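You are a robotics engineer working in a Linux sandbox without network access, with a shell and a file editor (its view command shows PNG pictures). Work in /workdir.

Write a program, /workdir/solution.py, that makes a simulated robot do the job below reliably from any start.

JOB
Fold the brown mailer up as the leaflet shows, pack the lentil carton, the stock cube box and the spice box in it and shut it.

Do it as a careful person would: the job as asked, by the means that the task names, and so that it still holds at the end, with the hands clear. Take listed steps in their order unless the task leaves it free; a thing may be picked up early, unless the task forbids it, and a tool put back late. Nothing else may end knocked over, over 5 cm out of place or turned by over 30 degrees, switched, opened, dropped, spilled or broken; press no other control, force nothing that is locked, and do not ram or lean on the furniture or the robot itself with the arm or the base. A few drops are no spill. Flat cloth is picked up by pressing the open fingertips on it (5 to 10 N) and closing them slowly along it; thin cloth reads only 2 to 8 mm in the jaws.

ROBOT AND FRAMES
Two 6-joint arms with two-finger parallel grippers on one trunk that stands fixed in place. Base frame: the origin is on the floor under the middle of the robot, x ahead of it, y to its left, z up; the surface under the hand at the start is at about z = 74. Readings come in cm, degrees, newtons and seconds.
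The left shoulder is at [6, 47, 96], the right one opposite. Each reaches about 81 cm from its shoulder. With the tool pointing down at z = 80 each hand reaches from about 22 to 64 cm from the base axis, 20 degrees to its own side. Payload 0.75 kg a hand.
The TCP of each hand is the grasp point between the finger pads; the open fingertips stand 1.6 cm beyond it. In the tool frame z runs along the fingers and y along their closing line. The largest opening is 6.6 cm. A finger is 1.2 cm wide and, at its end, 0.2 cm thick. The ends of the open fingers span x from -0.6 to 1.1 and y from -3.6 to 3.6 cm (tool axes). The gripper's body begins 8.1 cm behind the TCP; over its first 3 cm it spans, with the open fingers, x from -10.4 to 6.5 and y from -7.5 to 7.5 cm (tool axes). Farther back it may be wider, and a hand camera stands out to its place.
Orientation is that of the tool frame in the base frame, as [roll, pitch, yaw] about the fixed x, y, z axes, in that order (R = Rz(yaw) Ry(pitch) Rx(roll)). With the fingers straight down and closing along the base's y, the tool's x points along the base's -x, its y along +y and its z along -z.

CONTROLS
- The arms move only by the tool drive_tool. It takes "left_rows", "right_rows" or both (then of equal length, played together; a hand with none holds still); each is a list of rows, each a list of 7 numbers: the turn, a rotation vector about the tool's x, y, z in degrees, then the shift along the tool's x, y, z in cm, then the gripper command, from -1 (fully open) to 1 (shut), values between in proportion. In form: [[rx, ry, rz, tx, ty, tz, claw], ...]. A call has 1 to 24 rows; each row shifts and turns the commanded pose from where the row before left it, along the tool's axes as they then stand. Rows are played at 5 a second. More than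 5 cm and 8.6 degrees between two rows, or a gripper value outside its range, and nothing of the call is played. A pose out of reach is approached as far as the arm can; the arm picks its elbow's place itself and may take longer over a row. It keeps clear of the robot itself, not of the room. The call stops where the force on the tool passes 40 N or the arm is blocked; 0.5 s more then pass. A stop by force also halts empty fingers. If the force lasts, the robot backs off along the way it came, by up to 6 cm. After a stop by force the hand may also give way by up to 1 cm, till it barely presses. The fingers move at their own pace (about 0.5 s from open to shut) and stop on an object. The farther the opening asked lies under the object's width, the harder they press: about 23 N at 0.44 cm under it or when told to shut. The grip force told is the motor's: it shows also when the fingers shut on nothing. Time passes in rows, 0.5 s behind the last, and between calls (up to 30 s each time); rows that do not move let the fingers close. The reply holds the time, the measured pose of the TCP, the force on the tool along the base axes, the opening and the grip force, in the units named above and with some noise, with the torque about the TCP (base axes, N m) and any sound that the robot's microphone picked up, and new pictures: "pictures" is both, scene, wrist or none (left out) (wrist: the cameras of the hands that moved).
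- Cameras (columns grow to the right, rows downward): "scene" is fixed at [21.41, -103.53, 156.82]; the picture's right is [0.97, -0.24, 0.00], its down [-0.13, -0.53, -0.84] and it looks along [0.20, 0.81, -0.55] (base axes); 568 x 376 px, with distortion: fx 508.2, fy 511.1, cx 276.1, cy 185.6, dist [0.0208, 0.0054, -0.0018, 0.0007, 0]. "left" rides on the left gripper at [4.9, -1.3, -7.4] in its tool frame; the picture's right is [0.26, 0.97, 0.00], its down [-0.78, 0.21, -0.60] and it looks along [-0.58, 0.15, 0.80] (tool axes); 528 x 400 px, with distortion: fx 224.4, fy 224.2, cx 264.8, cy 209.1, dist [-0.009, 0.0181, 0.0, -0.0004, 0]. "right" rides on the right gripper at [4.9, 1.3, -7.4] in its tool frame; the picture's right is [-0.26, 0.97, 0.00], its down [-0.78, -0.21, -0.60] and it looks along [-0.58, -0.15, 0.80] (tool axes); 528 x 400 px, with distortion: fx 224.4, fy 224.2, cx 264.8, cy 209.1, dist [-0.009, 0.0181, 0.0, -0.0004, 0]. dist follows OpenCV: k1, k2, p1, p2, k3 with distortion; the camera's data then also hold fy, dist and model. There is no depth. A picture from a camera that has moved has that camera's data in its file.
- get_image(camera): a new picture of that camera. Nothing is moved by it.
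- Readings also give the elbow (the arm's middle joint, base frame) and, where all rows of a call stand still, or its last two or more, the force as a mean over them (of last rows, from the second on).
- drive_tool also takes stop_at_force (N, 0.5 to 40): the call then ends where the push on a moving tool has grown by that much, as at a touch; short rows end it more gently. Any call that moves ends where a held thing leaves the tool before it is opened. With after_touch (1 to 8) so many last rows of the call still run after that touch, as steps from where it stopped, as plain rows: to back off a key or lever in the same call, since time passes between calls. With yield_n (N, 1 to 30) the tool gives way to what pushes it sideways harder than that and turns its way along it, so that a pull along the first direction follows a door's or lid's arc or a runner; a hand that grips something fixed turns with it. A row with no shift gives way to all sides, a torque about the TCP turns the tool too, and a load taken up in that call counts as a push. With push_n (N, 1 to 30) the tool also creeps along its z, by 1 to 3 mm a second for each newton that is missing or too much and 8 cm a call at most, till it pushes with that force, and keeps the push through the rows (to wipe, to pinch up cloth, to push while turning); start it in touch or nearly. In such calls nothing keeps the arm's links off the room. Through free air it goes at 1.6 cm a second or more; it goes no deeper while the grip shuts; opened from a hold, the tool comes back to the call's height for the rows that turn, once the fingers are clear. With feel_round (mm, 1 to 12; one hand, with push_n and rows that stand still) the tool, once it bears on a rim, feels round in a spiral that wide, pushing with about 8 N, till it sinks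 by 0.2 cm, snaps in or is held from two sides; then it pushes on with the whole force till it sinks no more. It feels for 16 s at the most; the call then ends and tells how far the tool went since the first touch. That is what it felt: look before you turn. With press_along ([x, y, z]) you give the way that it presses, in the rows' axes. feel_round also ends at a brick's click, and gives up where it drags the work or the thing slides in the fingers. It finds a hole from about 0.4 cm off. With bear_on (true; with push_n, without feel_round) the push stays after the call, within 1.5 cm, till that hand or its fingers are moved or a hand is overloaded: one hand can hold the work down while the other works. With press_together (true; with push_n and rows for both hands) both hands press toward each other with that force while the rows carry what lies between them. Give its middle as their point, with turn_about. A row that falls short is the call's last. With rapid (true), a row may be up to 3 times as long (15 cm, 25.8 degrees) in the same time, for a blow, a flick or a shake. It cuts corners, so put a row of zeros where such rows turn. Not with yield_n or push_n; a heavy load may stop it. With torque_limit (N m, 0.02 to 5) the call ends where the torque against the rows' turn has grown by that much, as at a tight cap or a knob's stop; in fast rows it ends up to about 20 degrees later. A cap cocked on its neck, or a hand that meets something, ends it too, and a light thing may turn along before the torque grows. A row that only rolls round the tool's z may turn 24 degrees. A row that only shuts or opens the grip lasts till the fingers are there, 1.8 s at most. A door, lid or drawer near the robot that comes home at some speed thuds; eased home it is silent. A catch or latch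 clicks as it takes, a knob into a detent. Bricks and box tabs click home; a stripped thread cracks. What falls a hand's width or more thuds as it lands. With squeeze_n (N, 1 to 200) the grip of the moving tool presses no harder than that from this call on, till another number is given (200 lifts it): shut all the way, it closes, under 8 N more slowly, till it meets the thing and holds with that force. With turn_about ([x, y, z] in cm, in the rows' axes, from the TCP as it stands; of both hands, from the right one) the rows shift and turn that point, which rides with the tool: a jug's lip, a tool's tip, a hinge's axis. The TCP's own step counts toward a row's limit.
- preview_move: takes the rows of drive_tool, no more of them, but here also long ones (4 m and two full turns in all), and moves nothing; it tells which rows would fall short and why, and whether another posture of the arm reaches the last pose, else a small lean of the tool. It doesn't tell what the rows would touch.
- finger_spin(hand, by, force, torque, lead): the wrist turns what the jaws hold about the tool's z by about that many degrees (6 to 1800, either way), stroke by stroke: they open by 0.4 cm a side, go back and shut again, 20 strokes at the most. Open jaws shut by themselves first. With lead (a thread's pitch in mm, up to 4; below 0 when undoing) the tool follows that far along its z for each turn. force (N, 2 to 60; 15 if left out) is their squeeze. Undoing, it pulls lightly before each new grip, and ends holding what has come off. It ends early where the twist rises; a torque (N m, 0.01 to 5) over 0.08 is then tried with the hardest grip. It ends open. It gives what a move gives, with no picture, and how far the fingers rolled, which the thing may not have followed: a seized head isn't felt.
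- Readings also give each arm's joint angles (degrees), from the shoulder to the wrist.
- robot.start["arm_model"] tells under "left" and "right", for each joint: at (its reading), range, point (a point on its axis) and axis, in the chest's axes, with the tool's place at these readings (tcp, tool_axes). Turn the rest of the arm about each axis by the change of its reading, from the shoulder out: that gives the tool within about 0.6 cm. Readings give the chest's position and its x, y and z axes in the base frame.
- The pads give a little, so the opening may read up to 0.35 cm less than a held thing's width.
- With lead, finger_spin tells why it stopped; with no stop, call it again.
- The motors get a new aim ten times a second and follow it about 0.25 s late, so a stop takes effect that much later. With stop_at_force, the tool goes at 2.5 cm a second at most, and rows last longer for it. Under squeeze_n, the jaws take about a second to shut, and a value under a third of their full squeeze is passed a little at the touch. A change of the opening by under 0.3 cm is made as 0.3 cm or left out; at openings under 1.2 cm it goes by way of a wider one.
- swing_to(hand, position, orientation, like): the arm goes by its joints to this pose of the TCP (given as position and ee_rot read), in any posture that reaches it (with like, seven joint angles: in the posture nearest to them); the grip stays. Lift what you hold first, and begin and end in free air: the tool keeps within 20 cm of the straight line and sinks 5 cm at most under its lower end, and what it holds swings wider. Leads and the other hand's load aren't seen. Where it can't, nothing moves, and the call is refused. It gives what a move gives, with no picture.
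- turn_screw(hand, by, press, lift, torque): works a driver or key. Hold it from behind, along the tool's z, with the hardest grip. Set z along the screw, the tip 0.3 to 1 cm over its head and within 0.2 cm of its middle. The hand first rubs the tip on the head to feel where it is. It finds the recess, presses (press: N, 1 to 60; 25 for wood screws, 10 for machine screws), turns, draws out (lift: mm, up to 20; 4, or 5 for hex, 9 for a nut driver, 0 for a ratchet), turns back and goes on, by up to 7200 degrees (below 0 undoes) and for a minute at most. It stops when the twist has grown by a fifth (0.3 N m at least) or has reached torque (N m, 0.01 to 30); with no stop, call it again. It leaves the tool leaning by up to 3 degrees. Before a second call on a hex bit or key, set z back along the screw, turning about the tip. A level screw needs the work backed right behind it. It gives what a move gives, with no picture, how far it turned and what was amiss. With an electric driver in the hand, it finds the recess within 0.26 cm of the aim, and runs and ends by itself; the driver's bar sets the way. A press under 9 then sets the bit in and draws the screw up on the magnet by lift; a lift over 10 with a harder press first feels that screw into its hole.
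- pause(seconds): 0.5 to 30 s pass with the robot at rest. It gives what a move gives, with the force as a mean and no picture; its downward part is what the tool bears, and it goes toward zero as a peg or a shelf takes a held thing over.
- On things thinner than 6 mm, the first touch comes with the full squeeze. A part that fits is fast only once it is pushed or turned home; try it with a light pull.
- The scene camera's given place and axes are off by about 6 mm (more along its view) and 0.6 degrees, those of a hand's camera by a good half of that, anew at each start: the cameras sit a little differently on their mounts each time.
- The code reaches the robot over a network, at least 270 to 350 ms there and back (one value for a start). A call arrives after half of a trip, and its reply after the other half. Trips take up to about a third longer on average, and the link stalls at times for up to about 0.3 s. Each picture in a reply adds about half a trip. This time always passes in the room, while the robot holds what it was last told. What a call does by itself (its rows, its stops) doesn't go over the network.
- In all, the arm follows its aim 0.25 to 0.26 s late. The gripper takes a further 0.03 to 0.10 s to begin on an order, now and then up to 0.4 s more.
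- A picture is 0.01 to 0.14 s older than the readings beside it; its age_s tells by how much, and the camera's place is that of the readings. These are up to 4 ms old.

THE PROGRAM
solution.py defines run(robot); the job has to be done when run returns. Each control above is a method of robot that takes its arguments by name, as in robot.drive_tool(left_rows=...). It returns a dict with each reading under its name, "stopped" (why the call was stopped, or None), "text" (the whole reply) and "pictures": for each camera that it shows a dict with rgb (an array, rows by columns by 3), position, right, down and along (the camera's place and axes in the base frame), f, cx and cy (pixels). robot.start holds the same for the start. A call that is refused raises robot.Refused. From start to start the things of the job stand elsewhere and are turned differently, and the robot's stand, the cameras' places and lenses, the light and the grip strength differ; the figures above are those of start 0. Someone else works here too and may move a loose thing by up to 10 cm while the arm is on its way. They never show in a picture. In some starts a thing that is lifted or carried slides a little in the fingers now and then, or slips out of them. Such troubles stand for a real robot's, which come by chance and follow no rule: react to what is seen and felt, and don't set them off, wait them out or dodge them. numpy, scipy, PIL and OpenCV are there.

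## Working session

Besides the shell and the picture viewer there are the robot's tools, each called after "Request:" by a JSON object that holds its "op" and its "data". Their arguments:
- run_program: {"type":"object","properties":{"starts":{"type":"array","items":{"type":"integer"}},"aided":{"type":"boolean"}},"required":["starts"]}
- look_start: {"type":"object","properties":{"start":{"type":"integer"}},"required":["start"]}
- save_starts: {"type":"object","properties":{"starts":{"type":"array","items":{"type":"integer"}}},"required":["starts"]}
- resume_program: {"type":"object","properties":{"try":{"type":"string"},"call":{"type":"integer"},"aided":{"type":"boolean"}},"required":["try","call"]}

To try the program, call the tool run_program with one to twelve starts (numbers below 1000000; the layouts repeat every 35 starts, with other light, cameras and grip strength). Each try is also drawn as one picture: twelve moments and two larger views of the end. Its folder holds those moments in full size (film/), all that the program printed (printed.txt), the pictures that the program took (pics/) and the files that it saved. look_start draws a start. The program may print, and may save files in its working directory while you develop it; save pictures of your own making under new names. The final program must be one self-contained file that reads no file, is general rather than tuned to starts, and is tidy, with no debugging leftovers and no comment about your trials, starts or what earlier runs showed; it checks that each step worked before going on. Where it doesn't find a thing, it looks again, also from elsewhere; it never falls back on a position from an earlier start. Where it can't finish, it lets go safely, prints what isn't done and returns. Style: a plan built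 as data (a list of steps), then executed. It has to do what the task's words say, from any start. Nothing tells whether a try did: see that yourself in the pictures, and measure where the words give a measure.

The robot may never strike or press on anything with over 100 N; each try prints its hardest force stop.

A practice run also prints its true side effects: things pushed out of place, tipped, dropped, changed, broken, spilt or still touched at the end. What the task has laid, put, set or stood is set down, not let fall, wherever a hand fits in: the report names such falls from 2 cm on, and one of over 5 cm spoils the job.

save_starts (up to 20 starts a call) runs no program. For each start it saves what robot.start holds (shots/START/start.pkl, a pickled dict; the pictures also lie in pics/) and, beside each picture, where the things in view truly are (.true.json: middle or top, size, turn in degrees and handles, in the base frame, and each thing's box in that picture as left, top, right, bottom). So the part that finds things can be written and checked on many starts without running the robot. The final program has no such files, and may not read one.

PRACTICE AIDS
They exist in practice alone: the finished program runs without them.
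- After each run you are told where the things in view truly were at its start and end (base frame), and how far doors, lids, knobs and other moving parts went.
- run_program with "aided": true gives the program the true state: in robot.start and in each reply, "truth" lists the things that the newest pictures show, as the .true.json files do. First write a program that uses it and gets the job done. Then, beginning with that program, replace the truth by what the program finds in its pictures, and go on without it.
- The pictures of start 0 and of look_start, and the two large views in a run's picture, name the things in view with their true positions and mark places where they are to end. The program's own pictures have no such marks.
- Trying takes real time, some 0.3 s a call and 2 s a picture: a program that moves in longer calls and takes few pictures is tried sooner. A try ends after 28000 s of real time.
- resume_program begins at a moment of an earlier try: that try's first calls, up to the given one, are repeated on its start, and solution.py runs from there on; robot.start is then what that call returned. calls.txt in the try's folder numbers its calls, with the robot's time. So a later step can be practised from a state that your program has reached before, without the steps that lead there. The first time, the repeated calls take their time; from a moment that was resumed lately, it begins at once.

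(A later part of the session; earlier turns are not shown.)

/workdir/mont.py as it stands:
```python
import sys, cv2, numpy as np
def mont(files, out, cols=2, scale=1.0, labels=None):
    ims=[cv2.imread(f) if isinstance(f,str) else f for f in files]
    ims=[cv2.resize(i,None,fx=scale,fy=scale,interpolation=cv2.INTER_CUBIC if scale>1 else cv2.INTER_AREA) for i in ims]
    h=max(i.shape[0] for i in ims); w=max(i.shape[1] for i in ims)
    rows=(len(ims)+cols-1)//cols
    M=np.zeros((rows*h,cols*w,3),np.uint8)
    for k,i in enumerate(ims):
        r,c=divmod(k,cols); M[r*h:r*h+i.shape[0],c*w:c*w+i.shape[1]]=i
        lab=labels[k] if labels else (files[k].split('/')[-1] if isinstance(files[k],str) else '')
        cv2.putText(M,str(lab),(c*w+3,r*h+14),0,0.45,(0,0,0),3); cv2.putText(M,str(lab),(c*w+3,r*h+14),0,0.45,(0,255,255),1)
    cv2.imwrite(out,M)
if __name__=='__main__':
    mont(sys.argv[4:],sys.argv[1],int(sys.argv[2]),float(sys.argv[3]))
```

```bash
cd /workdir; cat src/d_arm.py src/e_cell.py
```

```text
# ---------------------------------------------------------------- arms

JOINTS = [0, 1, 3, 4, 5, 6]
TIP = Frame([0.4, 0, 1.68])
WIDEST = 6.6
FRICTION_LAG = vec(0.1, 0.72, 0.6, 0.25, 0.3, 0.2)
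FRICTION_BIAS = vec(0, 0.2, 0, 0.15, 0.08, 0)
STIFFNESS = vec(110, 670, 575, 200, 95, 26)


def read_frame(reply, hand):
    roll, pitch, yaw = reply[hand + "_ee_rot"]
    return Frame(reply[hand + "_position"], rot_z(yaw) @ rot_y(pitch) @ rot_x(roll))


def roll_pitch_yaw(R):
    return np.degrees([np.arctan2(R[2, 1], R[2, 2]), -np.arcsin(R[2, 0]), np.arctan2(R[1, 0], R[0, 0])]).tolist()


class Arm:
    """The kinematics of one arm, and what has been learnt about how far its readings are off."""

    def __init__(self, hand, start):
        model = start["arm_model"][hand]
        chest = Frame(start["chest position"], nearest_rotation(np.array(start["chest axes"]).T))
        self.hand = hand
        self.rest = np.array(model["at"])[JOINTS]
        self.limits = np.array(model["range"])[JOINTS]
        self.points = chest.out(np.array(model["point"])[JOINTS])
        self.axes = unit(np.array(model["axis"])[JOINTS] @ chest.R.T)
        self.rest_tool = chest @ Frame(model["tcp"], nearest_rotation(np.array(model["tool_axes"]).T))
        self.errors = np.zeros(12)
        self.joints = self.rest
        self.read(start)
        self.mount = self.nominal(self.joints).inverse() @ given_frame(start["pictures"][hand])
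        self.command = read_frame(start, hand)
        self.aim = self.joints.copy()
        self.lag = np.zeros(6)
        self.push = np.zeros(3)
        self.opening = WIDEST

    def read(self, reply):
        guess = np.array(reply[self.hand + "_joint angles"])[JOINTS]
        exact, _ = self.solve(read_frame(reply, self.hand), guess)
        self.joints = exact if abs(exact - guess).max() < 1 else guess
        self.width = reply[self.hand + "_width"]
        self.force = np.array(reply[self.hand + "_wrist_force"])

    def chain(self, joints):
        frame, points, axes = Frame(), [], []
        for point, axis, angle in zip(self.points, self.axes, joints - self.rest):
            points.append(frame.out(point))
            axes.append(frame.R @ axis)
            R = turn(axis * angle)
            frame = frame @ Frame(point - R @ point, R)
        return frame @ self.rest_tool, np.array(points), np.array(axes)

    def nominal(self, joints):
        return self.chain(joints)[0]

    def solve(self, tool, joints):
        """Joint angles near the given ones that put the tool there, and by how much they miss."""
        for _ in range(60):
            now, points, axes = self.chain(joints)
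            miss = np.r_[tool.p - now.p, 20 * np.radians(rotvec(tool.R @ now.R.T))]
            if np.linalg.norm(miss) < 0.003:
                break
            J = np.r_[np.cross(axes, now.p - points).T, 20 * axes.T]
            step = np.degrees(np.linalg.solve(J.T @ J + 0.3 * np.eye(6), J.T @ miss))
            joints = np.clip(joints + step * min(1, 15 / abs(step).max()), *self.limits.T)
        return joints, np.linalg.norm(miss)

    def slip(self, joints, errors):
        """True minus read joint angles: an offset for each, and a sag that grows with the lever of the hand."""
        tool, points, axes = self.chain(joints)
        lever = np.cross(tool.out([0, 0, -10]) - points, [0, 0, -1])
        sag = np.zeros(6)
        sag[[1, 2, 4]] = errors[6:9] * ((lever * axes).sum(axis=1)[[1, 2, 4]] / (50, 30, 10))
        return errors[:6] + sag

    def true_tool(self, joints, errors=None):
        errors = self.errors if errors is None else errors
        return self.nominal(joints + self.slip(joints, errors)) @ Frame(errors[9:12])

    def joints_for(self, tip, near):
        """The readings at which the fingertips truly stand there."""
        true, miss = self.solve(tip @ TIP.inverse() @ Frame(-self.errors[9:12]), near + self.slip(near, self.errors))
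        return true - self.slip(true - self.errors[:6], self.errors), miss

    def command_for(self, joints, lag, push):
        """The pose to ask for, so that the soft joints come to these angles and the tips push with that force."""
        tool, points, axes = self.chain(joints)
        give = np.cross(axes, tool.out(TIP.p) - points) @ push / STIFFNESS
        return self.nominal(joints + lag - FRICTION_BIAS + give)

    @property
    def tip(self):
        return self.true_tool(self.joints) @ TIP


# ---------------------------------------------------------------- moving and looking

class Goal:
    """Where the fingertips are to be, how far open, how fast they go there (cm a row) and their push (N)."""

    def __init__(self, tip, opening=None, pace=2.5, push=(0, 0, 0)):
        self.tip, self.opening, self.pace, self.push = tip, opening, pace, np.asarray(push, float)


class Cell:
    """The robot, with its estimates of its own errors and of where the mailer is."""

    def __init__(self, robot):
        self.robot = robot
        self.reply = robot.start
        self.arms = {hand: Arm(hand, robot.start) for hand in HANDS}
        self.scene = given_frame(robot.start["pictures"]["scene"])
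        self.box = None
        self.angles = {}
        self.views = []

    def take(self, reply):
        if "left_position" in reply:
            self.reply = reply
            for arm in self.arms.values():
                arm.read(reply)
        return reply

    def picture(self, camera, reply=None):
        data = (reply or self.take(self.robot.get_image(camera=camera)))["pictures"][camera]
        if camera == "scene":
            return Picture(data, self.scene)
        arm = self.arms[camera]
        return Picture(data, arm.true_tool(arm.joints) @ arm.mount, camera, arm.joints)

    def planned_tip(self, hand):
        arm = self.arms[hand]
        return arm.true_tool(arm.aim) @ TIP

    def sample_paths(self, paths):
        """One (tip, opening, push) a row for each hand; the hands pass their n-th goals together."""
        rows = {hand: [] for hand in paths}
        last = {hand: (self.planned_tip(hand), self.arms[hand].opening, self.arms[hand].push) for hand in paths}
        for index in range(max(map(len, paths.values()))):
            goals = {hand: path[min(index, len(path) - 1)] for hand, path in paths.items()}
            count = 1
            for hand, goal in goals.items():
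                tip, _, push = last[hand]
                swing = np.linalg.norm(rotvec(tip.R.T @ goal.tip.R)) / min(7.0, 2 + 3 * goal.pace)
                travel = np.linalg.norm(goal.tip.p - tip.p) / goal.pace
                count = max(count, int(np.ceil(max(travel, swing, np.linalg.norm(goal.push - push) / 3) - 1e-6)))
            for hand, goal in goals.items():
                tip, opening, push = last[hand]
                last[hand] = (goal.tip, opening if goal.opening is None else goal.opening, goal.push)
                rows[hand] += [(tip.toward(goal.tip, share), last[hand][1], push + share * (goal.push - push))
                               for share in np.arange(1, count + 1) / count]
        return rows

    def play(self, commands, **options):
        """Sends the hands through these commanded (frame, opening) pairs; returns why it stopped, if it did."""
        for first in range(0, len(next(iter(commands.values()))), 24):
            rows = {}
            for hand, frames in commands.items():
                arm, rows[hand + "_rows"] = self.arms[hand], []
                for frame, opening in frames[first:first + 24]:
                    step = arm.command.inverse() @ frame
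                    spin = rotvec(step.R)
                    share = min(1, 8.5 / max(np.linalg.norm(spin), 1e-9), 4.9 / max(np.linalg.norm(step.p), 1e-9))
                    row = np.r_[share * spin, share * step.p, np.clip(1 - 2 * opening / WIDEST, -1, 1)]
                    rows[hand + "_rows"].append([float(v) for v in row])
                    arm.command, arm.opening = arm.command.nudged(np.r_[row[3:6], row[:3]]), opening
            reply = self.take(self.robot.drive_tool(pictures="none", **rows, **options))
            if reply["stopped"] or "out of reach" in reply["text"]:
                for hand in HANDS if reply["stopped"] else commands:
                    arm = self.arms[hand]
                    arm.command, arm.aim = read_frame(reply, hand), arm.joints
                    arm.lag, arm.push = np.zeros(6), np.zeros(3)
                return reply["stopped"] or "out of reach"
        return None

    def move(self, settle=0, **given):
        """Moves through a list of goals for each hand named, leading each joint by its friction."""
        paths = {hand: given.pop(hand) for hand in HANDS if hand in given}
        commands, ends = {}, {}
        for hand, rows in self.sample_paths(paths).items():
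            arm, commands[hand] = self.arms[hand], []
            joints, lag = arm.aim, arm.lag
            for tip, opening, push in rows:
                new, miss = arm.joints_for(tip, joints)
                if miss > 0.5:
                    raise Failed(f"the {hand} hand cannot reach {np.round(tip.p, 1)}")
                joints, lag = new, np.clip(lag + 8 * (new - joints), -FRICTION_LAG, FRICTION_LAG)
                commands[hand].append((arm.command_for(joints, lag, push), opening))
            ends[hand] = (joints, lag, push)
        for hand, end in ends.items():
            self.arms[hand].aim, self.arms[hand].lag, self.arms[hand].push = end
        stopped = self.play(commands, **given)
        if settle and not stopped:
            self.settle(paths, settle)
        return stopped

    def swing(self, hand, tip, wrist=1):
        """Goes there by the joints, with the wrist bent the usual way (1) or the other way (-1)."""
        arm = self.arms[hand]
        for roll in (0, -120, 120):
            joints, miss = arm.joints_for(tip, vec(35, 30, 110, 30 if wrist > 0 else -90, 45 * wrist, roll))
            if miss < 0.1 and joints[4] * wrist > 0:
                break
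        else:
            raise Failed(f"the {hand} hand cannot reach {np.round(tip.p, 1)}")
        lag = np.clip(8 * (joints - arm.joints), -FRICTION_LAG, FRICTION_LAG)
        command = arm.command_for(joints, lag, np.zeros(3))
        self.take(self.robot.swing_to(hand=hand, position=command.p.tolist(), orientation=roll_pitch_yaw(command.R),
                                      like=np.insert(joints, 2, 0).tolist()))
        arm.command, arm.aim, arm.lag, arm.push = command, joints, lag, np.zeros(3)

    def settle(self, hands, tolerance):
        """Pushes the joints that friction has left short of their aim."""
        for _ in range(5):
            commands = {}
            for hand in hands:
                arm = self.arms[hand]
                if np.linalg.norm(arm.tip.p - self.planned_tip(hand).p) > tolerance:
                    short = arm.aim - arm.joints
                    leading = np.sign(short) * arm.lag > 0.6 * FRICTION_LAG
                    pushed = np.where(leading, arm.lag + short, 0.75 * np.sign(short) * FRICTION_LAG)
                    arm.lag = np.clip(np.where(abs(short) > 0.04, pushed, arm.lag), -FRICTION_LAG - 1, FRICTION_LAG + 1)
                    commands[hand] = [(arm.command_for(arm.aim, arm.lag, arm.push), arm.opening)]
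            if not commands or self.play(commands):
                return


def tool_axes(pointing, camera_side):
    """The tool's axes with the fingers pointing that way and the hand camera toward that side."""
    z = unit(pointing)
    y = unit(np.cross(z, camera_side))
    return np.array([np.cross(y, z), y, z]).T


def posture(heading, lean=0.0, roll=0.0):
    """Fingers leaning by `lean` toward `heading` with the camera behind them, then rolled about themselves."""
    return rot_z(heading) @ rot_y(-lean) @ np.diag([-1.0, 1, -1]) @ rot_z(roll)


MIRROR = np.diag([1.0, -1, 1])


def sided(hand, p, R):
    """A pose written for the right hand, or its mirror image for the left."""
    return Frame(p, R) if hand == "right" else Frame(MIRROR @ np.asarray(p, float), MIRROR @ R @ MIRROR)
```

```bash
cd /workdir; cat src/f_find.py src/dev.py lib_exp.py exp.py
```

```text
# ---------------------------------------------------------------- finding the blank, and calibrating on it

def top_view(picture, z, step):
    """The pixels of a grid on a level plane, with which of them the picture shows."""
    x, y = np.meshgrid(np.arange(5, 80, step), np.arange(-50, 50, step), indexing="ij")
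    grid = np.stack([x, y, np.full_like(x, z)], axis=-1)
    pixels = picture.project(grid)
    return grid, pixels, picture.inside(pixels) & (picture.sample(picture.free, pixels) > 0.99)


def find_blank(pictures):
    """The place of the flat blank that best matches the brown in these pictures, and how well it does."""
    step, evidence = 0.5, 0
    for picture in pictures:
        grid, pixels, shown = top_view(picture, TABLE + CARD, step)
        brown = (picture.sample(picture.warmth, pixels) - picture.cool) / (picture.warm - picture.cool)
        brown[(abs(picture.sample(picture.green, pixels)) > 0.09) | (brown > 2.2)] = 0
        evidence = evidence + shown * np.clip(2 * brown - 1, -1, 1)
    evidence = np.pad(np.clip(evidence, -1, 1), 64).astype(np.float32)
    x, y = np.meshgrid(*[np.arange(-64, 65) * step] * 2, indexing="ij")
    best = (-1, None)
    for yaw in np.arange(-60, 61, 2.0):
        flat = np.stack([x, y, 0 * x], axis=-1) @ rot_z(yaw)
        card = np.any([in_panel(name, flat) for name in PANELS], axis=0).astype(np.uint8)
        rim = cv2.dilate(card, np.ones((9, 9), np.uint8)) - card
        match = cv2.matchTemplate(evidence, card.astype(np.float32) - rim, cv2.TM_CCORR) / (card.sum() + rim.sum())
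        index = np.unravel_index(match.argmax(), match.shape)
        if match[index] > best[0]:
            best = (match[index], on_table(*grid[index][:2], yaw))
    return best[1], best[0]


def fit_camera(picture, box, angles, spread, reaches):
    """Moves the picture's frame till the mailer's edges fit; returns the fit's information and its size."""
    start, change = picture.frame, np.zeros(6)
    for reach in reaches:
        _, flat, seen, normal = measure_skyline(picture, box, angles, reach)
        points = box.out(flat)

        def gaps(x):
            return ((picture.project(points, start.nudged(x)) - seen) * normal).sum(axis=1)
        for _ in range(3):
            weight = 1 / (1 + (gaps(change) / (0.25 * reach)) ** 2)
            change, information = least_squares(lambda x: np.r_[gaps(x) * weight, x / spread], change, 1)
        picture.frame = start.nudged(change)
    return information, int((abs(gaps(change)) < 0.7).sum())


def add_view(cell, picture, rough):
    """Keeps a picture of the flat blank for the calibration, if enough of its outline fits."""
    spread = vec(0.8, 0.8, 0.8, 2.5, 2.5, 2.5) if rough else vec(0.4, 0.4, 0.4, 1, 1, 1)
    information, count = fit_camera(picture, cell.box, {}, spread, (24, 16, 10, 6, 3, 3) if rough else (10, 6, 3, 3))
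    if count >= 50:
        floor = np.diag(vec(0.05, 0.05, 0.05, 0.15, 0.15, 0.15) ** 2) * (1 if picture.hand else 0.05)
        weight = np.linalg.cholesky(np.linalg.inv(np.linalg.inv(information) + floor)).T
        cell.views.append((picture.hand, picture.joints, cell.box.inverse() @ picture.frame, weight))
    return count >= 50


def calibrate(cell):
    """Fits both arms' errors, the scene camera and the blank's place to all views of the flat blank."""
    scene = given_frame(cell.robot.start["pictures"]["scene"])
    spread = np.r_[np.tile([1.0, 1.0, 1.2, 2.5, 2.0, 2.5, 0.3, 0.3, 0.3, 0.06, 0.06, 0.12], 2),
                   [0.5, 0.5, 0.8, 0.4, 0.4, 0.4], [20, 20, 40]]
    start = cell.box

    def unpack(x):
        return {"left": x[:12], "right": x[12:24]}, scene.nudged(x[24:30]), start.nudged([*x[30:32], 0, 0, 0, x[32]])

    def misfits(x):
        errors, scene_frame, box = unpack(x)
        result = []
        for hand, joints, seen, weight in cell.views:
            arm = cell.arms.get(hand)
            camera = arm.true_tool(joints, errors[hand]) @ arm.mount if hand else scene_frame
            gap = (box @ seen).inverse() @ camera
            result.append(weight @ np.r_[gap.p, rotvec(gap.R)])
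        return np.array(result)

    x, trust = np.zeros(33), np.ones((len(cell.views), 1))
    for _ in range(4):
        x, _ = least_squares(lambda x: np.r_[(misfits(x) * trust).ravel(), x / spread], x, 1)
        sizes = np.linalg.norm(misfits(x), axis=1, keepdims=True)
        trust = 1 / np.sqrt(1 + (sizes / 6) ** 2)
    errors, cell.scene, cell.box = unpack(x)
    for hand, arm in cell.arms.items():
        arm.errors = errors[hand]
    return sizes.ravel()


LOOKOUTS = [((-2, -17, 19), (50, -5, 0)), ((0, -15, 9), (90, 0, 0)), ((-1, -12, 9), (90, 35, 70)),
            ((-4, -8, 9), (10, 20, 0)), ((2, -10, 9), (70, 35, -60))]


def survey(cell):
    """Finds the blank and learns each arm's errors from several views of it."""
    start = cell.robot.start
    for hand, arm in cell.arms.items():
        arm.mount, share = fit_mount(cell.picture(hand, start), arm.mount, arm.width)
        if share < 0.5:
            raise Failed(f"the {hand} camera does not show its fingers")
    pictures = [cell.picture(camera, start) for camera in ("scene", *HANDS)]
    cell.box, match = find_blank(pictures)
    for picture in pictures:
        add_view(cell, picture, True)
    calibrate(cell)
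    for number, (p, angles) in enumerate(LOOKOUTS):
        centre = on_table(min(cell.box.p[0], 34), cell.box.p[1] / 2, 0)
        cell.move(**{hand: [Goal(centre @ sided(hand, p, posture(*angles)), WIDEST, 4)] for hand in HANDS})
        for hand in HANDS:
            add_view(cell, cell.picture(hand), number < 2)
        sizes = calibrate(cell)
    return match, sizes



# ================= dev harness
import pickle, traceback, base64, zlib
np.set_printoptions(linewidth=200, suppress=True, precision=1)
LOG = []
SHORT = {'front wall':'F','back wall':'B','lid':'lid','tuck flap':'flap'}
LONG = {'front wall':'front','back wall':'back','lid':'lid','tuck flap':'flap'}
for _h in HANDS:
    for _a,_b,_c in (('front ear','fe','front ear'),('back ear','be','back ear'),('outer wall','o','outer'),('wall top','t','top'),('inner wall','i','inner'),('lid wing','w','wing')):
        SHORT[_h+' '+_a]=_h[0].upper()+_b; LONG[_h+' '+_a]=_h+' '+_c
class Counted:
    def __init__(s,robot,n): s.r,s.n,s.start,s.Refused=robot,n,robot.start,robot.Refused
    def __getattr__(s,k):
        f=getattr(s.r,k)
        def g(**a):
            s.n+=1; return f(**a)
        return g
def truth_of(reply): return {t['name']:t for t in reply.get('truth',[])}
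def true_box(T):
    m=T.get('brown mailer')
    if not m: return None
    ys=[m['yaw']+90]
    for k,off in (('front wall',-90),('back wall',90),('left outer wall',0),('right outer wall',180)):
        t=T.get('brown mailer '+k)
        if t: ys.append((np.degrees(np.arctan2(t['axis'][1],t['axis'][0]))+off-ys[0]+180)%360-180+ys[0])
    return on_table(*m['centre'][:2],np.mean(ys))
def show(cell, tag, cams=('scene',), sync=True):
    T={}
    for c in cams:
        r=cell.take(cell.robot.get_image(camera=c)); T.update(truth_of(r))
        pic=cell.picture(c,r)
        LOG.append(dict(tag=str(tag),cam=c,data=r['pictures'][c],frame=(pic.frame.p,pic.frame.R),box=(cell.box.p,cell.box.R),truth=truth_of(r),angles=dict(cell.angles),gauge=(cell.gauge.p,cell.gauge.R) if hasattr(cell,'gauge') else None,tips={h:(a.tip.p,a.tip.R,a.width) for h,a in cell.arms.items()}))
    m=T.get('brown mailer'); b=true_box(T)
    cell.true={v:T['brown mailer '+k]['now'] for k,v in LONG.items() if 'brown mailer '+k in T}
    s=' '.join(f"{v}={T['brown mailer '+k]['now']:.0f}" for k,v in SHORT.items() if 'brown mailer '+k in T and abs(T['brown mailer '+k]['now'])>=1)
    if b is not None:
        if not hasattr(cell,'gauge'): cell.gauge=cell.box@b.inverse()
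        if sync: cell.box=cell.gauge@b
    print(f"[{tag}]", (f"{m['centre']} {rotvec(b.R)[2]:.1f}"+(f" t{m['tilt']}" if m['tilt'] else '') if m else ''), s)
    return T
def where(cell, tag='', hands=HANDS):
    print('  ',tag,' | '.join(f"{h[0]} {cell.box.into(cell.arms[h].tip.p)} e{cell.box.R.T@(cell.arms[h].tip.p-cell.planned_tip(h).p)} w{cell.arms[h].width} F{cell.arms[h].force.round(0)}" for h in hands), cell.reply['stopped'] or '')
def checkpoint(cell,name):
    d={k:v for k,v in cell.__dict__.items() if k not in('robot','reply')}
    class P(pickle.Pickler):
        def persistent_id(s,o):
            if isinstance(o,(Frame,Arm)) or type(o).__name__ in ('Item',): return (type(o).__name__,o.__dict__)
    with open(f'state_{name}.pkl','wb') as f: P(f).dump((cell.robot.n,d))
    print(f'== checkpoint {name}: call {cell.robot.n}')
def restore(robot,blob):
    import io
    class U(pickle.Unpickler):
        def persistent_load(s,p):
            o=object.__new__(globals()[p[0]]); o.__dict__.update(p[1]); return o
    n,d=U(io.BytesIO(zlib.decompress(base64.b64decode(blob)))).load()
    cell=object.__new__(Cell); cell.__dict__.update(d); cell.robot=Counted(robot,n); cell.reply=robot.start; cell.take(robot.start)
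    return cell
STATE=None
def run(robot):
    cell=restore(robot,STATE) if STATE else Cell(Counted(robot,0))
    try: experiment(cell)
    except Exception: print([l.strip()[-40:] for l in traceback.format_exc().split('\n') if 'File' in l or 'Error' in l or 'Failed:' in l][1:])
    pickle.dump(LOG,open('log.pkl','wb'))
def at(cell,hand,p,angles,opening=None,pace=2.5,finger=0,w=None,push=(0,0,0)):
    R=posture(*angles) if len(np.shape(angles))==1 else angles
    p=np.array(p,float)-R[:,1]*finger*(opening if w is None else w or 0)/2 if finger else np.array(p,float)
    return Goal(cell.box@sided(hand,p,R),opening,pace,cell.box.R@sided(hand,push,R).p)
def go(cell,**k):
    s=cell.move(**k)
    if s and 'held thing' in s: print('   (left the tool)'); return s
    if s: print('   STOP',s[:90]); where(cell); show(cell,'stop',('scene','left','right')); raise Failed('stop')
    return s
def hold(cell,hand,p,H=(90,20,0),force=14,w=6.6):
    go(cell,**{hand:[at(cell,hand,(*p,5),H,w),at(cell,hand,(*p,1.1),H)]},settle=0.15)
    go(cell,**{hand:[at(cell,hand,(*p,0.45),H,pace=0.3),at(cell,hand,(*p,0.45),H,push=(0,0,-force))]})
def drag(cell,target,force=3,x=0,w=6.6):
    H=(90,20,0)
    g=lambda *zs,**k:{h:[at(cell,h,(x,-12,z),H,w,**k) for z in zs] for h in HANDS}
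    go(cell,**g(7,4)); go(cell,**g(1.0),settle=0.15)
    go(cell,**g(0.45,pace=0.3))
    stay=g(0.45,0.45,0.45,0.45); cell.box=target; end=g(0.45,0.45,0.45,pace=0.8)
    go(cell,**{h:stay[h]+end[h] for h in HANDS},push_n=force); where(cell,'dragged')
    go(cell,**g(4))
    for h in HANDS: cell.swing(h,at(cell,h,(x,-14,8),(90,10,0)).tip)
def nail(cell,hand,edge,heading,roll,W=6.2,rock=42,squeeze=7.5,press=20,side=2):
    d=rot_z(heading)@vec(1,0,0); edge=vec(*edge,0); up=vec(0,0,1); a=cell.arms[hand]
    A=lambda lean:(heading,lean,roll)
    f=1 if posture(*A(0))[:,1]@d<0 else -1
    rear=lambda s,z,lean,**k:at(cell,hand,edge+s*d+z*up,A(lean),W,finger=f,**k)
    front=lambda s,z,lean,o=W,**k:at(cell,hand,edge+(s+W)*d+z*up,A(lean),o,finger=-f,w=W,**k)
    height=lambda g:a.tip.out([0,-g*SIDE[hand]*a.width/2,0])[2]-TABLE
    m=lambda *g,**k:go(cell,**{hand:list(g)},**k)
    m(rear(-0.9,6,2),rear(-0.9,1,1)); m(front(-0.9,0.9,0),settle=0.15)
    m(front(-0.9,0.3,0,pace=0.3),front(-0.9,0.3,0,push=-9*up)); zf=height(-f)
    m(front(-0.9,zf+0.2,0,pace=0.3),rear(-0.9,zf-0.1,5,pace=0.3),rear(-0.9,zf-0.3,5,push=-9*up)); zr=height(f)
    tilt=np.clip(np.degrees((zf-zr)/W),0.5,5)
    m(rear(-0.9,zr+0.05,tilt+1.5,push=-up),rear(0.2,zr+0.05,tilt+1.5,pace=0.25,push=-up))
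    P=side*d-press*up; z=zf+0.08
    m(front(0.2,z,tilt,pace=0.2,push=-up),front(0.2,z,tilt,push=-press*up),front(0.2,z,tilt,push=P))
    m(front(0.2,z,tilt,o=0,push=P),squeeze_n=squeeze); out=f'zf {zf:.2f} zr {zr:.2f} tilt {tilt:.1f} | {height(f):.2f} {height(-f):.2f} w {a.width}'
    if a.width>W-0.7 or DRY:
        m(front(0.2,z,-4,o=0,pace=2,push=P),front(0.2,z+0.1,-rock,o=0,pace=2,push=P-3*up))
    if a.width<W-0.7: print('  nail',out,a.width,a.force)
    t=cell.planned_tip(hand); w=min(6.6,a.width+0.6)
    m(Goal(t,w),Goal(Frame(t.p+0.5*up,t.R),w,0.5),squeeze_n=200)
    m(Goal(Frame(t.p+1.5*up-0.6*cell.box.R@sided(hand,d,np.eye(3)).p,t.R),6.6,0.5),front(-0.5,7,0,o=6.6)); show(cell,'off',('scene',hand))
DRY=False
def fold(g,**a):
    g.angles={k.replace('_',' '):v for k,v in a.items()}; return g
def swing(cell,hand,wall,top=160,skew=28,K=0.5,dwell=0):
    other='right' if hand=='left' else 'left'
    sg=1 if wall=='back' else -1; ear=f'right {wall} ear'; u=3.0
    grip=Frame((sg*(5.9+u),-10.4,0.15),tool_axes((-sg*sind(skew),cosd(skew),0),(-sg,0,0)))
    alpha=lambda t:np.interp(t,(0,10,85,100,160),(50,50,0,-3,-42))
    def pose(t): return panel_frames({wall:t,ear:alpha(t)})[ear]@grip
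    def force(t,peak):
        M=max(0,K*(t-max(0,0.55*(peak-12)))); F=M/3.6
        A=np.interp(t,(0,20,70,90,120,160),(0,4,6,10,12,4))
        return F*vec(-sg*sind(t),0,cosd(t))-A*vec(sg*cosd(t),0,sind(t))
    def G(t,peak=None,W=0,**k): p=pose(t); return fold(at(cell,hand,p.p,p.R,W,push=force(t,peak or t),**k),**{wall:t,f'{hand} {wall} ear':alpha(t)})
    R=pose(0).R; f=1 if R[2,1]<0 else -1
    E=lambda y,z,W=4,**k:at(cell,hand,(sg*(5.9+u),y,z),R,W,finger=f,**k)
    m=lambda *g,**k:go(cell,**{hand:list(g)},**k)
    m(at(cell,hand,(0,-26,16),(60,0,0))); 
    cell.swing(hand,at(cell,hand,(sg*6,-21,14),R).tip,-1)
    m(E(-16.6,6),E(-16.6,1.5)); m(E(-16,0.9,pace=0.4),settle=0.15); show(cell,'pre',(hand,),False)
    m(E(-11,0.9,pace=0.7))
    m(E(-10.8,0.9,3,pace=0.1),E(-10.6,0.9,2,pace=0.1),E(-10.4,0.9,1,pace=0.1),G(0,W=1,pace=0.3),settle=0.2); m(G(0),squeeze_n=200); show(cell,'in',(hand,),False)
    last=0
    for th in (45,98):
        if m(*[G(t,pace=1.2) for t in np.linspace(last,th,6)[1:]]): return
        last=th
    a=cell.arms[other]; t=cell.planned_tip(other)
    go(cell,**{other:[Goal(t),Goal(Frame(t.p+(0,0,2),t.R)),at(cell,other,(-2-sg,-7,7),(80,25,0)),at(cell,other,(-4,-24,11),(90,15,0))]})
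    for th in (98,130,top):
        if th>last and m(*[G(t,pace=1.2) for t in np.linspace(last,th,6)[1:]]): return
        last=th
    show(cell,'top',('scene',),False)
    if dwell and not DRY: cell.take(cell.robot.pause(seconds=dwell)); show(cell,'top',('scene',),False)
    m(*[G(t,top,pace=1.5) for t in np.linspace(last,85,8)[1:]])
    p=pose(85); g=at(cell,hand,p.p,p.R,0); m(g); m(Goal(g.tip,3)); m(Goal(g.tip.nudged([0,0,-9,0,0,0]),3)); show(cell,'rel',('scene',hand))
    cell.angles.update({wall:80,f'{hand} {wall} ear':0})
    m(Goal(Frame(cell.planned_tip(hand).p+(0,4*SIDE[hand],4),cell.planned_tip(hand).R))); cell.swing(hand,at(cell,hand,(-2,-20,14),(90,10,0)).tip)
def lift_off(cell,hand,*then):
    t=cell.planned_tip(hand)
    return go(cell,**{hand:[Goal(t),Goal(Frame(t.p+(0,0,1.5),t.R)),*then]})
def experiment(cell):
    L=lambda *a,**k:at(cell,'left',*a,**k); R=lambda *a,**k:at(cell,'right',*a,**k)
    cell.angles={'left inner':15,'right inner':15}
    hold(cell,'right',(-3,0),(70,35,0),w=5,force=20)
    swing(cell,'left','back',top=156,dwell=3); checkpoint(cell,'back0')
    drag(cell,on_table(39,1,13),x=-2.5,w=5); show(cell,'drag')
    go(cell,left=[L((-2,-20,12),(90,10,0))],right=[R((-8,-13,8),(90,0,90))])
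    nail(cell,'right',(-8.6,-15.03),90,90,rock=40,squeeze=9)
    go(cell,right=[R((-6,-20,12),(70,10,0))])
    checkpoint(cell,'back')
    go(cell,left=[L((-2,-8,10),(82,15,0))])
    hold(cell,'left',(-1.2,-1),(82,20,0),w=3.6,force=18)
    swing(cell,'right','front',top=156,dwell=3)
    checkpoint(cell,'front')
```

```bash
cd /workdir; cat dry.py view.py lib0.py; ls runs/028_start14 runs/028_start14/* | head -60; ls v | head -50; cat shots/14/pics/000_scene.true.json | head -c 5000
```

```text
import pickle,sys,numpy as np
src=open('solution.py').read(); G={'__name__':'sol'}; exec(src,G); globals().update({k:v for k,v in G.items() if not k.startswith('__')})
from scipy.spatial import cKDTree
def fresh(i=14):
    st=pickle.load(open(f'shots/{i}/start.pkl','rb'))
    class R: start=st; Refused=Exception
    c=Cell(R); c.box=on_table(33,0,0); return c
def reach(c,hand,goal,seeds=None):
    a=c.arms[hand]; best=None
    for roll in (0,-90,90):
        s=a.rest.copy(); s[5]=np.clip(s[5]+roll,*a.limits[5])
        j,m=a.joints_for(goal.tip,s)
        if best is None or m<best[1]-0.01: best=(j,m)
    j,m=best
    return j,m,np.minimum(j-a.limits[:,0],a.limits[:,1]-j).min()
def boxpts(x,y,z,d=0.8):
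    g=np.stack(np.meshgrid(*[np.linspace(a,b,int(abs(b-a)/d)+2) for a,b in (x,y,z)],indexing='ij'),-1)
    m=np.ones(g.shape[:3],bool); m[1:-1,1:-1,1:-1]=False; return g[m]
def gripper(hand,w):
    "point clouds in the tool frame"
    s=-SIDE[hand]; sh=[]
    for f in (-1,1):
        for d in np.arange(1.5,8.1,0.6):
            for x in np.linspace(-0.1-0.34*d,0.9+0.21*d,4):
                for y in (0.09*d,0.42*d): sh.append((x,f*(w/2+y),1.68-d))
    return dict(shank=np.array(sh),rail=boxpts((-3.2,3.2),(-7.5,7.5),(-8.1,-12.5)),cam=boxpts((3.2,6.5),(s*1.3-2.3,s*1.3+2.3),(-7,-11)),
        stalk=boxpts((-10.4,-3),(-1.2,1.2),(-8.1,-11)),wrist=boxpts((-3.2,3.2),(-3.2,3.2),(-12.5,-24),1.3))
_g=np.stack(np.meshgrid(np.arange(-12,29,0.4),np.arange(-22.4,22.5,0.4)),-1).reshape(-1,2)
PP={n:np.c_[_g[in_panel(n,_g)],np.full(in_panel(n,_g).sum(),0.15)] for n in PANELS}
def clearance(cell,tips,angles,box):
    out={}; fr=panel_frames(angles); P=np.concatenate([box.out(fr[n].out(PP[n])) for n in PANELS]); N=np.concatenate([[n]*len(PP[n]) for n in PANELS]); T=cKDTree(P); allp={}
    for h,(tip,w) in tips.items():
        tool=tip@TIP.inverse(); allp[h]=[]
        for k,p in gripper(h,w).items():
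            p=tool.out(p); allp[h].append(p); d,i=T.query(p); j=d.argmin()
            out[f'{h[0]}.{k}-{N[i[j]]}']=d[j]+(0.6 if k=='shank' else -0.15)
            out[f'{h[0]}.{k}-table']=p[:,2].min()-TABLE+(0.6 if k=='shank' else 0)
            out[f'{h[0]}.{k}-platform']=np.maximum(p[:,0]-16.5,p[:,2]-84.3).min()+0.8
            out[f'{h[0]}.{k}-marble']=min(np.hypot(np.maximum(np.hypot(p[:,0]-40,p[:,1]+37)-8,0),np.maximum(p[:,2]-77,0)).min(),np.hypot(np.maximum(np.hypot(p[:,0]-40,p[:,1]+37)-3.5,0),np.maximum(p[:,2]-83,0)).min())
    out['hands']=cKDTree(np.concatenate(allp['left'])).query(np.concatenate(allp['right']))[0].min()-1.5
    return out
def dry(verbose=False,fn=None,cell=None):
    st=pickle.load(open('shots/14/start.pkl','rb'))
    class R: start=st; Refused=Exception
    cell=cell or (restore(R,STATE) if STATE else fresh())
    for a in cell.arms.values(): a.joints=a.aim
    cell.true={}; sample=cell.sample_paths; last={}
    def sample_paths(paths):
        rows=sample(paths); worst={}; marks=[getattr(g,'angles',None) for g in max(paths.values(),key=len)]; goals=max(paths.values(),key=len); hand=max(paths,key=lambda h:len(paths[h]))
        k=0; ang=dict(cell.angles)
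        for i in range(len(rows[hand])):
            atgoal=k<len(goals) and np.linalg.norm(rows[hand][i][0].p-goals[k].tip.p)<1e-6
            if marks[min(k,len(goals)-1)] is not None:
                if atgoal: ang.update(marks[k])
                else: continue
            k+=atgoal
            tips={h:(rows[h][i][:2] if h in rows else (cell.planned_tip(h),cell.arms[h].opening)) for h in HANDS}
            for n,d in clearance(cell,tips,ang,cell.box).items():
                if d<worst.get(n,(1.0,))[0]: worst[n]=(d,k)
        last['w']=' '.join(f'{n}:{d:.1f}@{k}' for n,(d,k) in worst.items()); cell.angles=ang
        return rows
    def play(commands,**o):
        for h,fr in commands.items():
            a=cell.arms[h]; a.joints=a.aim; a.opening=a.width=fr[-1][1]
            j=a.aim; mg=np.minimum(j-a.limits[:,0],a.limits[:,1]-j).min()
            if verbose or mg<5 or last.get('w') or abs(j[4])<10 or j[2]>155: print('  dry',h[0],len(fr),'j',j.round(0).astype(int),'tip',cell.box.into(a.tip.p),last.pop('w',''))
    cell.robot=R; R.swing_to=lambda **k:{}
    cell.play=play; cell.sample_paths=sample_paths; cell.settle=lambda *a:None
    G['show']=lambda *a,**k:{}; G['checkpoint']=lambda *a:None; G['where']=lambda *a,**k:None; G['survey']=lambda c:None
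    G['print']=lambda *a,**k:None; G['DRY']=True
    try: (fn or experiment)(cell); print('dry ok')
    except Failed as e: print('FAILED',e)
if __name__=='__main__' and len(sys.argv)>1: dry(sys.argv[1]=='v')
def configs(c,hand,goals,label=''):
    "joint ranges along a path for both wrist branches, without limits"
    a=c.arms[hand]; lim=a.limits.copy(); a.limits=np.array([[-999,999]]*6,float); a.limits[1:3]=lim[1:3]
    best=None
    for j4 in (0,60,-60):
        s=a.rest.copy(); s[3]=j4
        j,m=a.joints_for(goals[0].tip,s)
        if best is None or m<best[1]-0.01: best=(j,m)
    j0=best[0]
    for flip in (0,1):
        j=j0.copy()
        if flip: j[3]+=180; j[4]*=-1; j[5]+=180
        J=[];miss=0
        for g0,g1 in zip([goals[0]]+goals[:-1],goals):
            for sh in (0.25,0.5,0.75,1):
                j,m=a.joints_for(g0.tip.toward(g1.tip,sh),j); J.append(j); miss=max(miss,m)
        J=np.array(J)
        for k in (3,5): J[:,k]-=360*np.round((J[:,k].max()+J[:,k].min())/720)
        mg=np.minimum(J-lim[:,0],lim[:,1]-J).min()
        print(label,'j5' ,'+' if J[0,4]>0 else '-',' '.join(f"{lo:.0f}..{hi:.0f}" for lo,hi in zip(J.min(0),J.max(0))),f'miss {miss:.1f} margin {mg:.0f} sing {abs(J[:,4]).min():.0f}')
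    a.limits=lim
# view.py run [filter...] : montage of logged pictures, scene cropped round the work
import sys,pickle,glob,numpy as np,cv2
from mont import mont
d=sorted(glob.glob('runs/*'))[-1] if sys.argv[1]=='last' else glob.glob(f'runs/{int(sys.argv[1]):03d}_*')[0]
L=pickle.load(open(d+'/log.pkl','rb'))
sel=sys.argv[2:]
ims=[];labs=[]
for i,l in enumerate(L):
    if sel and not any(s==l['tag'] or s==l['tag']+':'+l['cam'] or s==l['cam'] for s in sel): continue
    im=np.ascontiguousarray(np.asarray(l['data']['rgb'],np.uint8)[:,:,::-1])
    im=cv2.resize(im[95:315,130:380],(400,352),interpolation=cv2.INTER_CUBIC) if l['cam']=='scene' else cv2.resize(im,(400,303),interpolation=cv2.INTER_AREA)
    ims.append(im); labs.append(l['tag']+':'+l['cam'])
mont(ims,'v/a.png',min(len(ims),4 if len(ims)>6 else 3),1.0,labs); print(d,len(ims))
import numpy as np, cv2, pickle, json
from scipy.spatial.transform import Rotation as Rot
def RPY(r): return Rot.from_euler('xyz',r,degrees=True).as_matrix()
def Rz(a): return Rot.from_euler('z',a,degrees=True).as_matrix()
def Ry(a): return Rot.from_euler('y',a,degrees=True).as_matrix()
def Rx(a): return Rot.from_euler('x',a,degrees=True).as_matrix()
DOWN=np.diag([-1.,1,-1])
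def camR(c):
    R=np.array([c['right'],c['down'],c['along']],float).T
    u,s,vt=np.linalg.svd(R); return u@vt
def proj(c,P,R=None,p=None):
    R=camR(c) if R is None else R; p=np.array(c['position']) if p is None else p
    Q=(np.asarray(P,float)-p)@R
    x=Q[...,0]/Q[...,2]; y=Q[...,1]/Q[...,2]; k1,k2,p1,p2,k3=c['dist']; r2=x*x+y*y
    d=1+k1*r2+k2*r2*r2
    return np.stack([c['f']*(x*d+2*p1*x*y+p2*(r2+2*x*x))+c['cx'], c['fy']*(y*d+p1*(r2+2*y*y)+2*p2*x*y)+c['cy']],-1)
def ray(c,uv):
    K=np.array([[c['f'],0,c['cx']],[0,c['fy'],c['cy']],[0,0,1]])
    n=cv2.undistortPoints(np.array(uv,float).reshape(-1,1,2),K,np.array(c['dist'],float)).reshape(-1,2)
    return np.c_[n,np.ones(len(n))]
def onplane(c,uv,z):
    d=ray(c,uv)@camR(c).T; p=np.array(c['position']); return p+d*((z-p[2])/d[:,2])[:,None]
def load(path):
    c=json.load(open(path+'.json')); c['rgb']=cv2.imread(path+'.png')[:,:,::-1].copy(); return c
def truth(i):
    T={}
    for c in ['scene','left','right']:
        for t in json.load(open(f'shots/{i}/pics/000_{c}.true.json'))['things']: T[t['name']]=t
    return T
def rv(v): return Rot.from_rotvec(v).as_matrix()
def logR(R): return Rot.from_matrix(R).as_rotvec()
class Kin:
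    def __init__(s,m,chest=np.array([0,0,96.])):
        k=[0,1,3,4,5,6]
        s.at=np.array(m['at'])[k]; s.rng=np.array(m['range'])[k]; s.pt=np.array(m['point'])[k]+chest
        s.ax=np.array(m['axis'])[k]; s.ax/=np.linalg.norm(s.ax,axis=1)[:,None]
        s.tcp=np.array(m['tcp'])+chest; u,_,vt=np.linalg.svd(np.array(m['tool_axes']).T); s.R0=u@vt
    def fk(s,q,full=False):
        R=np.eye(3); t=np.zeros(3); P=[];A=[]
        for a,p,d in zip(s.ax,s.pt,np.radians(q-s.at)):
            P.append(R@p+t); A.append(R@a); r=cv2.Rodrigues(a*d)[0]; t=t+R@(p-r@p); R=R@r
        p=R@s.tcp+t
        return (p,R@s.R0,np.array(P),np.array(A)) if full else (p,R@s.R0)
    def ik(s,p,R,q=None):
        q=s.at.copy() if q is None else np.array(q,float)
        for i in range(80):
            p1,R1,P,A=s.fk(q,True); e=np.r_[p-p1,20*cv2.Rodrigues(R@R1.T)[0].ravel()]
            if np.linalg.norm(e)<0.01: break
            J=np.r_[np.cross(A,p1-P).T,20*A.T]
            dq=np.degrees(np.linalg.solve(J.T@J+1.0*np.eye(6),J.T@e)); dq*=min(1,15/np.abs(dq).max())
            q=np.clip(q+dq,s.rng[:,0],s.rng[:,1])
        return q,np.linalg.norm(e)
runs/028_start14/calls.txt
runs/028_start14/film.png
runs/028_start14/log.pkl
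runs/028_start14/printed.txt
runs/028_start14/solution.py
runs/028_start14/state_back.pkl
runs/028_start14/state_back0.pkl

runs/028_start14:
calls.txt
film
film.png
log.pkl
pics
printed.txt
solution.py
state_back.pkl
state_back0.pkl

runs/028_start14/film:
00_210s.png
01_222s.png
02_246s.png
03_261s.png
04_267s.png
05_271s.png
06_295s.png
07_302s.png
08_321s.png
09_334s.png
10_353s.png
11_354s.png

runs/028_start14/pics:
162_left.json
162_left.png
181_left.json
181_left.png
191_left.json
191_left.png
198_scene.json
198_scene.png
200_scene.json
200_scene.png
205_scene.json
205_scene.png
206_left.json
206_left.png
222_scene.json
222_scene.png
239_scene.json
239_scene.png
240_right.json
240_right.png
251_scene.json
251_scene.png
252_left.json
252_left.png
253_right.json
253_right.png
a.png
b.png
c.png
{"time_s": 0.0, "things": [{"name": "brown mailer", "centre": [30.8, -5.0, 74.1], "size": [19.6, 11.8, 0.3], "yaw": -89.0, "tilt": 0, "foot_top_z": [74.0, 74.3], "box": [183, 204, 249, 266]}, {"name": "lentil carton", "centre": [47.6, 31.2, 74.9], "size": [5.0, 9.0, 1.8], "yaw": -108.0, "tilt": 0, "foot_top_z": [74.0, 75.8], "box": [226, 139, 256, 153]}, {"name": "brown mailer inside", "top": [31.2, -5.0, 74.3], "size": [15.2, 9.1], "yaw": -89.0}, {"name": "stock cube box", "centre": [53.2, 22.5, 74.9], "size": [4.5, 6.5, 1.8], "yaw": -101.0, "tilt": 0, "foot_top_z": [74.0, 75.8], "box": [255, 150, 279, 164]}, {"name": "spice box", "centre": [52.0, -25.6, 74.9], "size": [4.5, 5.5, 1.8], "yaw": -78.0, "tilt": 0, "foot_top_z": [74.0, 75.8], "box": [310, 255, 341, 282]}, {"name": "brown mailer left inner wall", "centre": [30.5, 14.2, 74.1], "handles": [[30.4, 16.3, 74.1]], "moves": "turns", "axis": [1.0, 0.02, 0.0], "pivot": [30.5, 11.3, 74.1], "now": 0.0, "shut_open": [90.0, 0.0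], "box": [177, 180, 220, 200]}, {"name": "brown mailer left wall top", "centre": [30.5, 11.0, 74.1], "moves": "turns", "axis": [1.0, 0.02, 0.0], "pivot": [30.5, 10.6, 74.1], "now": 0.0, "shut_open": [90.0, 0.0], "box": [180, 191, 221, 201]}, {"name": "brown mailer back wall", "centre": [39.6, -4.8, 74.1], "moves": "turns", "axis": [0.02, -1.0, 0.0], "pivot": [36.7, -4.9, 74.1], "now": -0.0, "shut_open": [90.0, 0.0], "box": [227, 200, 272, 253]}, {"name": "brown mailer right outer wall", "centre": [31.1, -17.7, 74.1], "moves": "turns", "axis": [-1.0, -0.02, 0.0], "pivot": [31.0, -14.8, 74.1], "now": -0.0, "shut_open": [90.0, 0.0], "box": [200, 254, 257, 284]}, {"name": "brown mailer left outer wall", "centre": [30.6, 7.8, 74.1], "moves": "turns", "axis": [1.0, 0.02, 0.0], "pivot": [30.6, 4.8, 74.1], "now": -0.0, "shut_open": [90.0, 0.0], "box": [178, 192, 227, 214]}, {"name": "brown mailer right back ear", "centre": [39.7, -16.9, 74.1], "handles": [[39.4, -19.0, 74.1]], "moves": "turns", "axis": [-1.0, -0.02, 0.0], "pivot": [39.9, -14.3, 74.1], "now": 0.0, "shut_open": [90.0, 0.0], "box": [250, 247, 274, 268]}, {"name": "brown mailer left back ear", "centre": [39.3, 7.3, 74.1], "handles": [[38.8, 9.4, 74.1]], "moves": "turns", "axis": [1.0, 0.02, 0.0], "pivot": [39.5, 4.7, 74.1], "now": 0.0, "shut_open": [90.0, 0.0], "box": [224, 191, 248, 205]}, {"name": "brown mailer right wall top", "centre": [31.1, -21.0, 74.1], "moves": "turns", "axis": [-1.0, -0.02, 0.0], "pivot": [31.1, -20.6, 74.1], "now": 0.0, "shut_open": [90.0, 0.0], "box": [207, 271, 256, 285]}, {"name": "brown mailer front wall", "centre": [22.1, -5.1, 74.1], "moves": "turns", "axis": [-0.02, 1.0, 0.0], "pivot": [24.9, -5.1, 74.1], "now": 0.0, "shut_open": [90.0, 0.0], "box": [161, 215, 199, 272]}, {"name":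 "brown mailer right front ear", "centre": [22.4, -17.2, 74.1], "handles": [[22.8, -19.3, 74.1]], "moves": "turns", "axis": [-1.0, -0.02, 0.0], "pivot": [22.1, -14.6, 74.1], "now": -0.0, "shut_open": [90.0, 0.0], "box": [176, 265, 204, 286]}, {"name": "brown mailer left front ear", "centre": [21.9, 7.0, 74.1], "handles": [[22.3, 9.0, 74.1]], "moves": "turns", "axis": [1.0, 0.02, 0.0], "pivot": [21.8, 4.3, 74.1], "now": -0.0, "shut_open": [90.0, 0.0], "box": [161, 203, 182, 220]}]}
```

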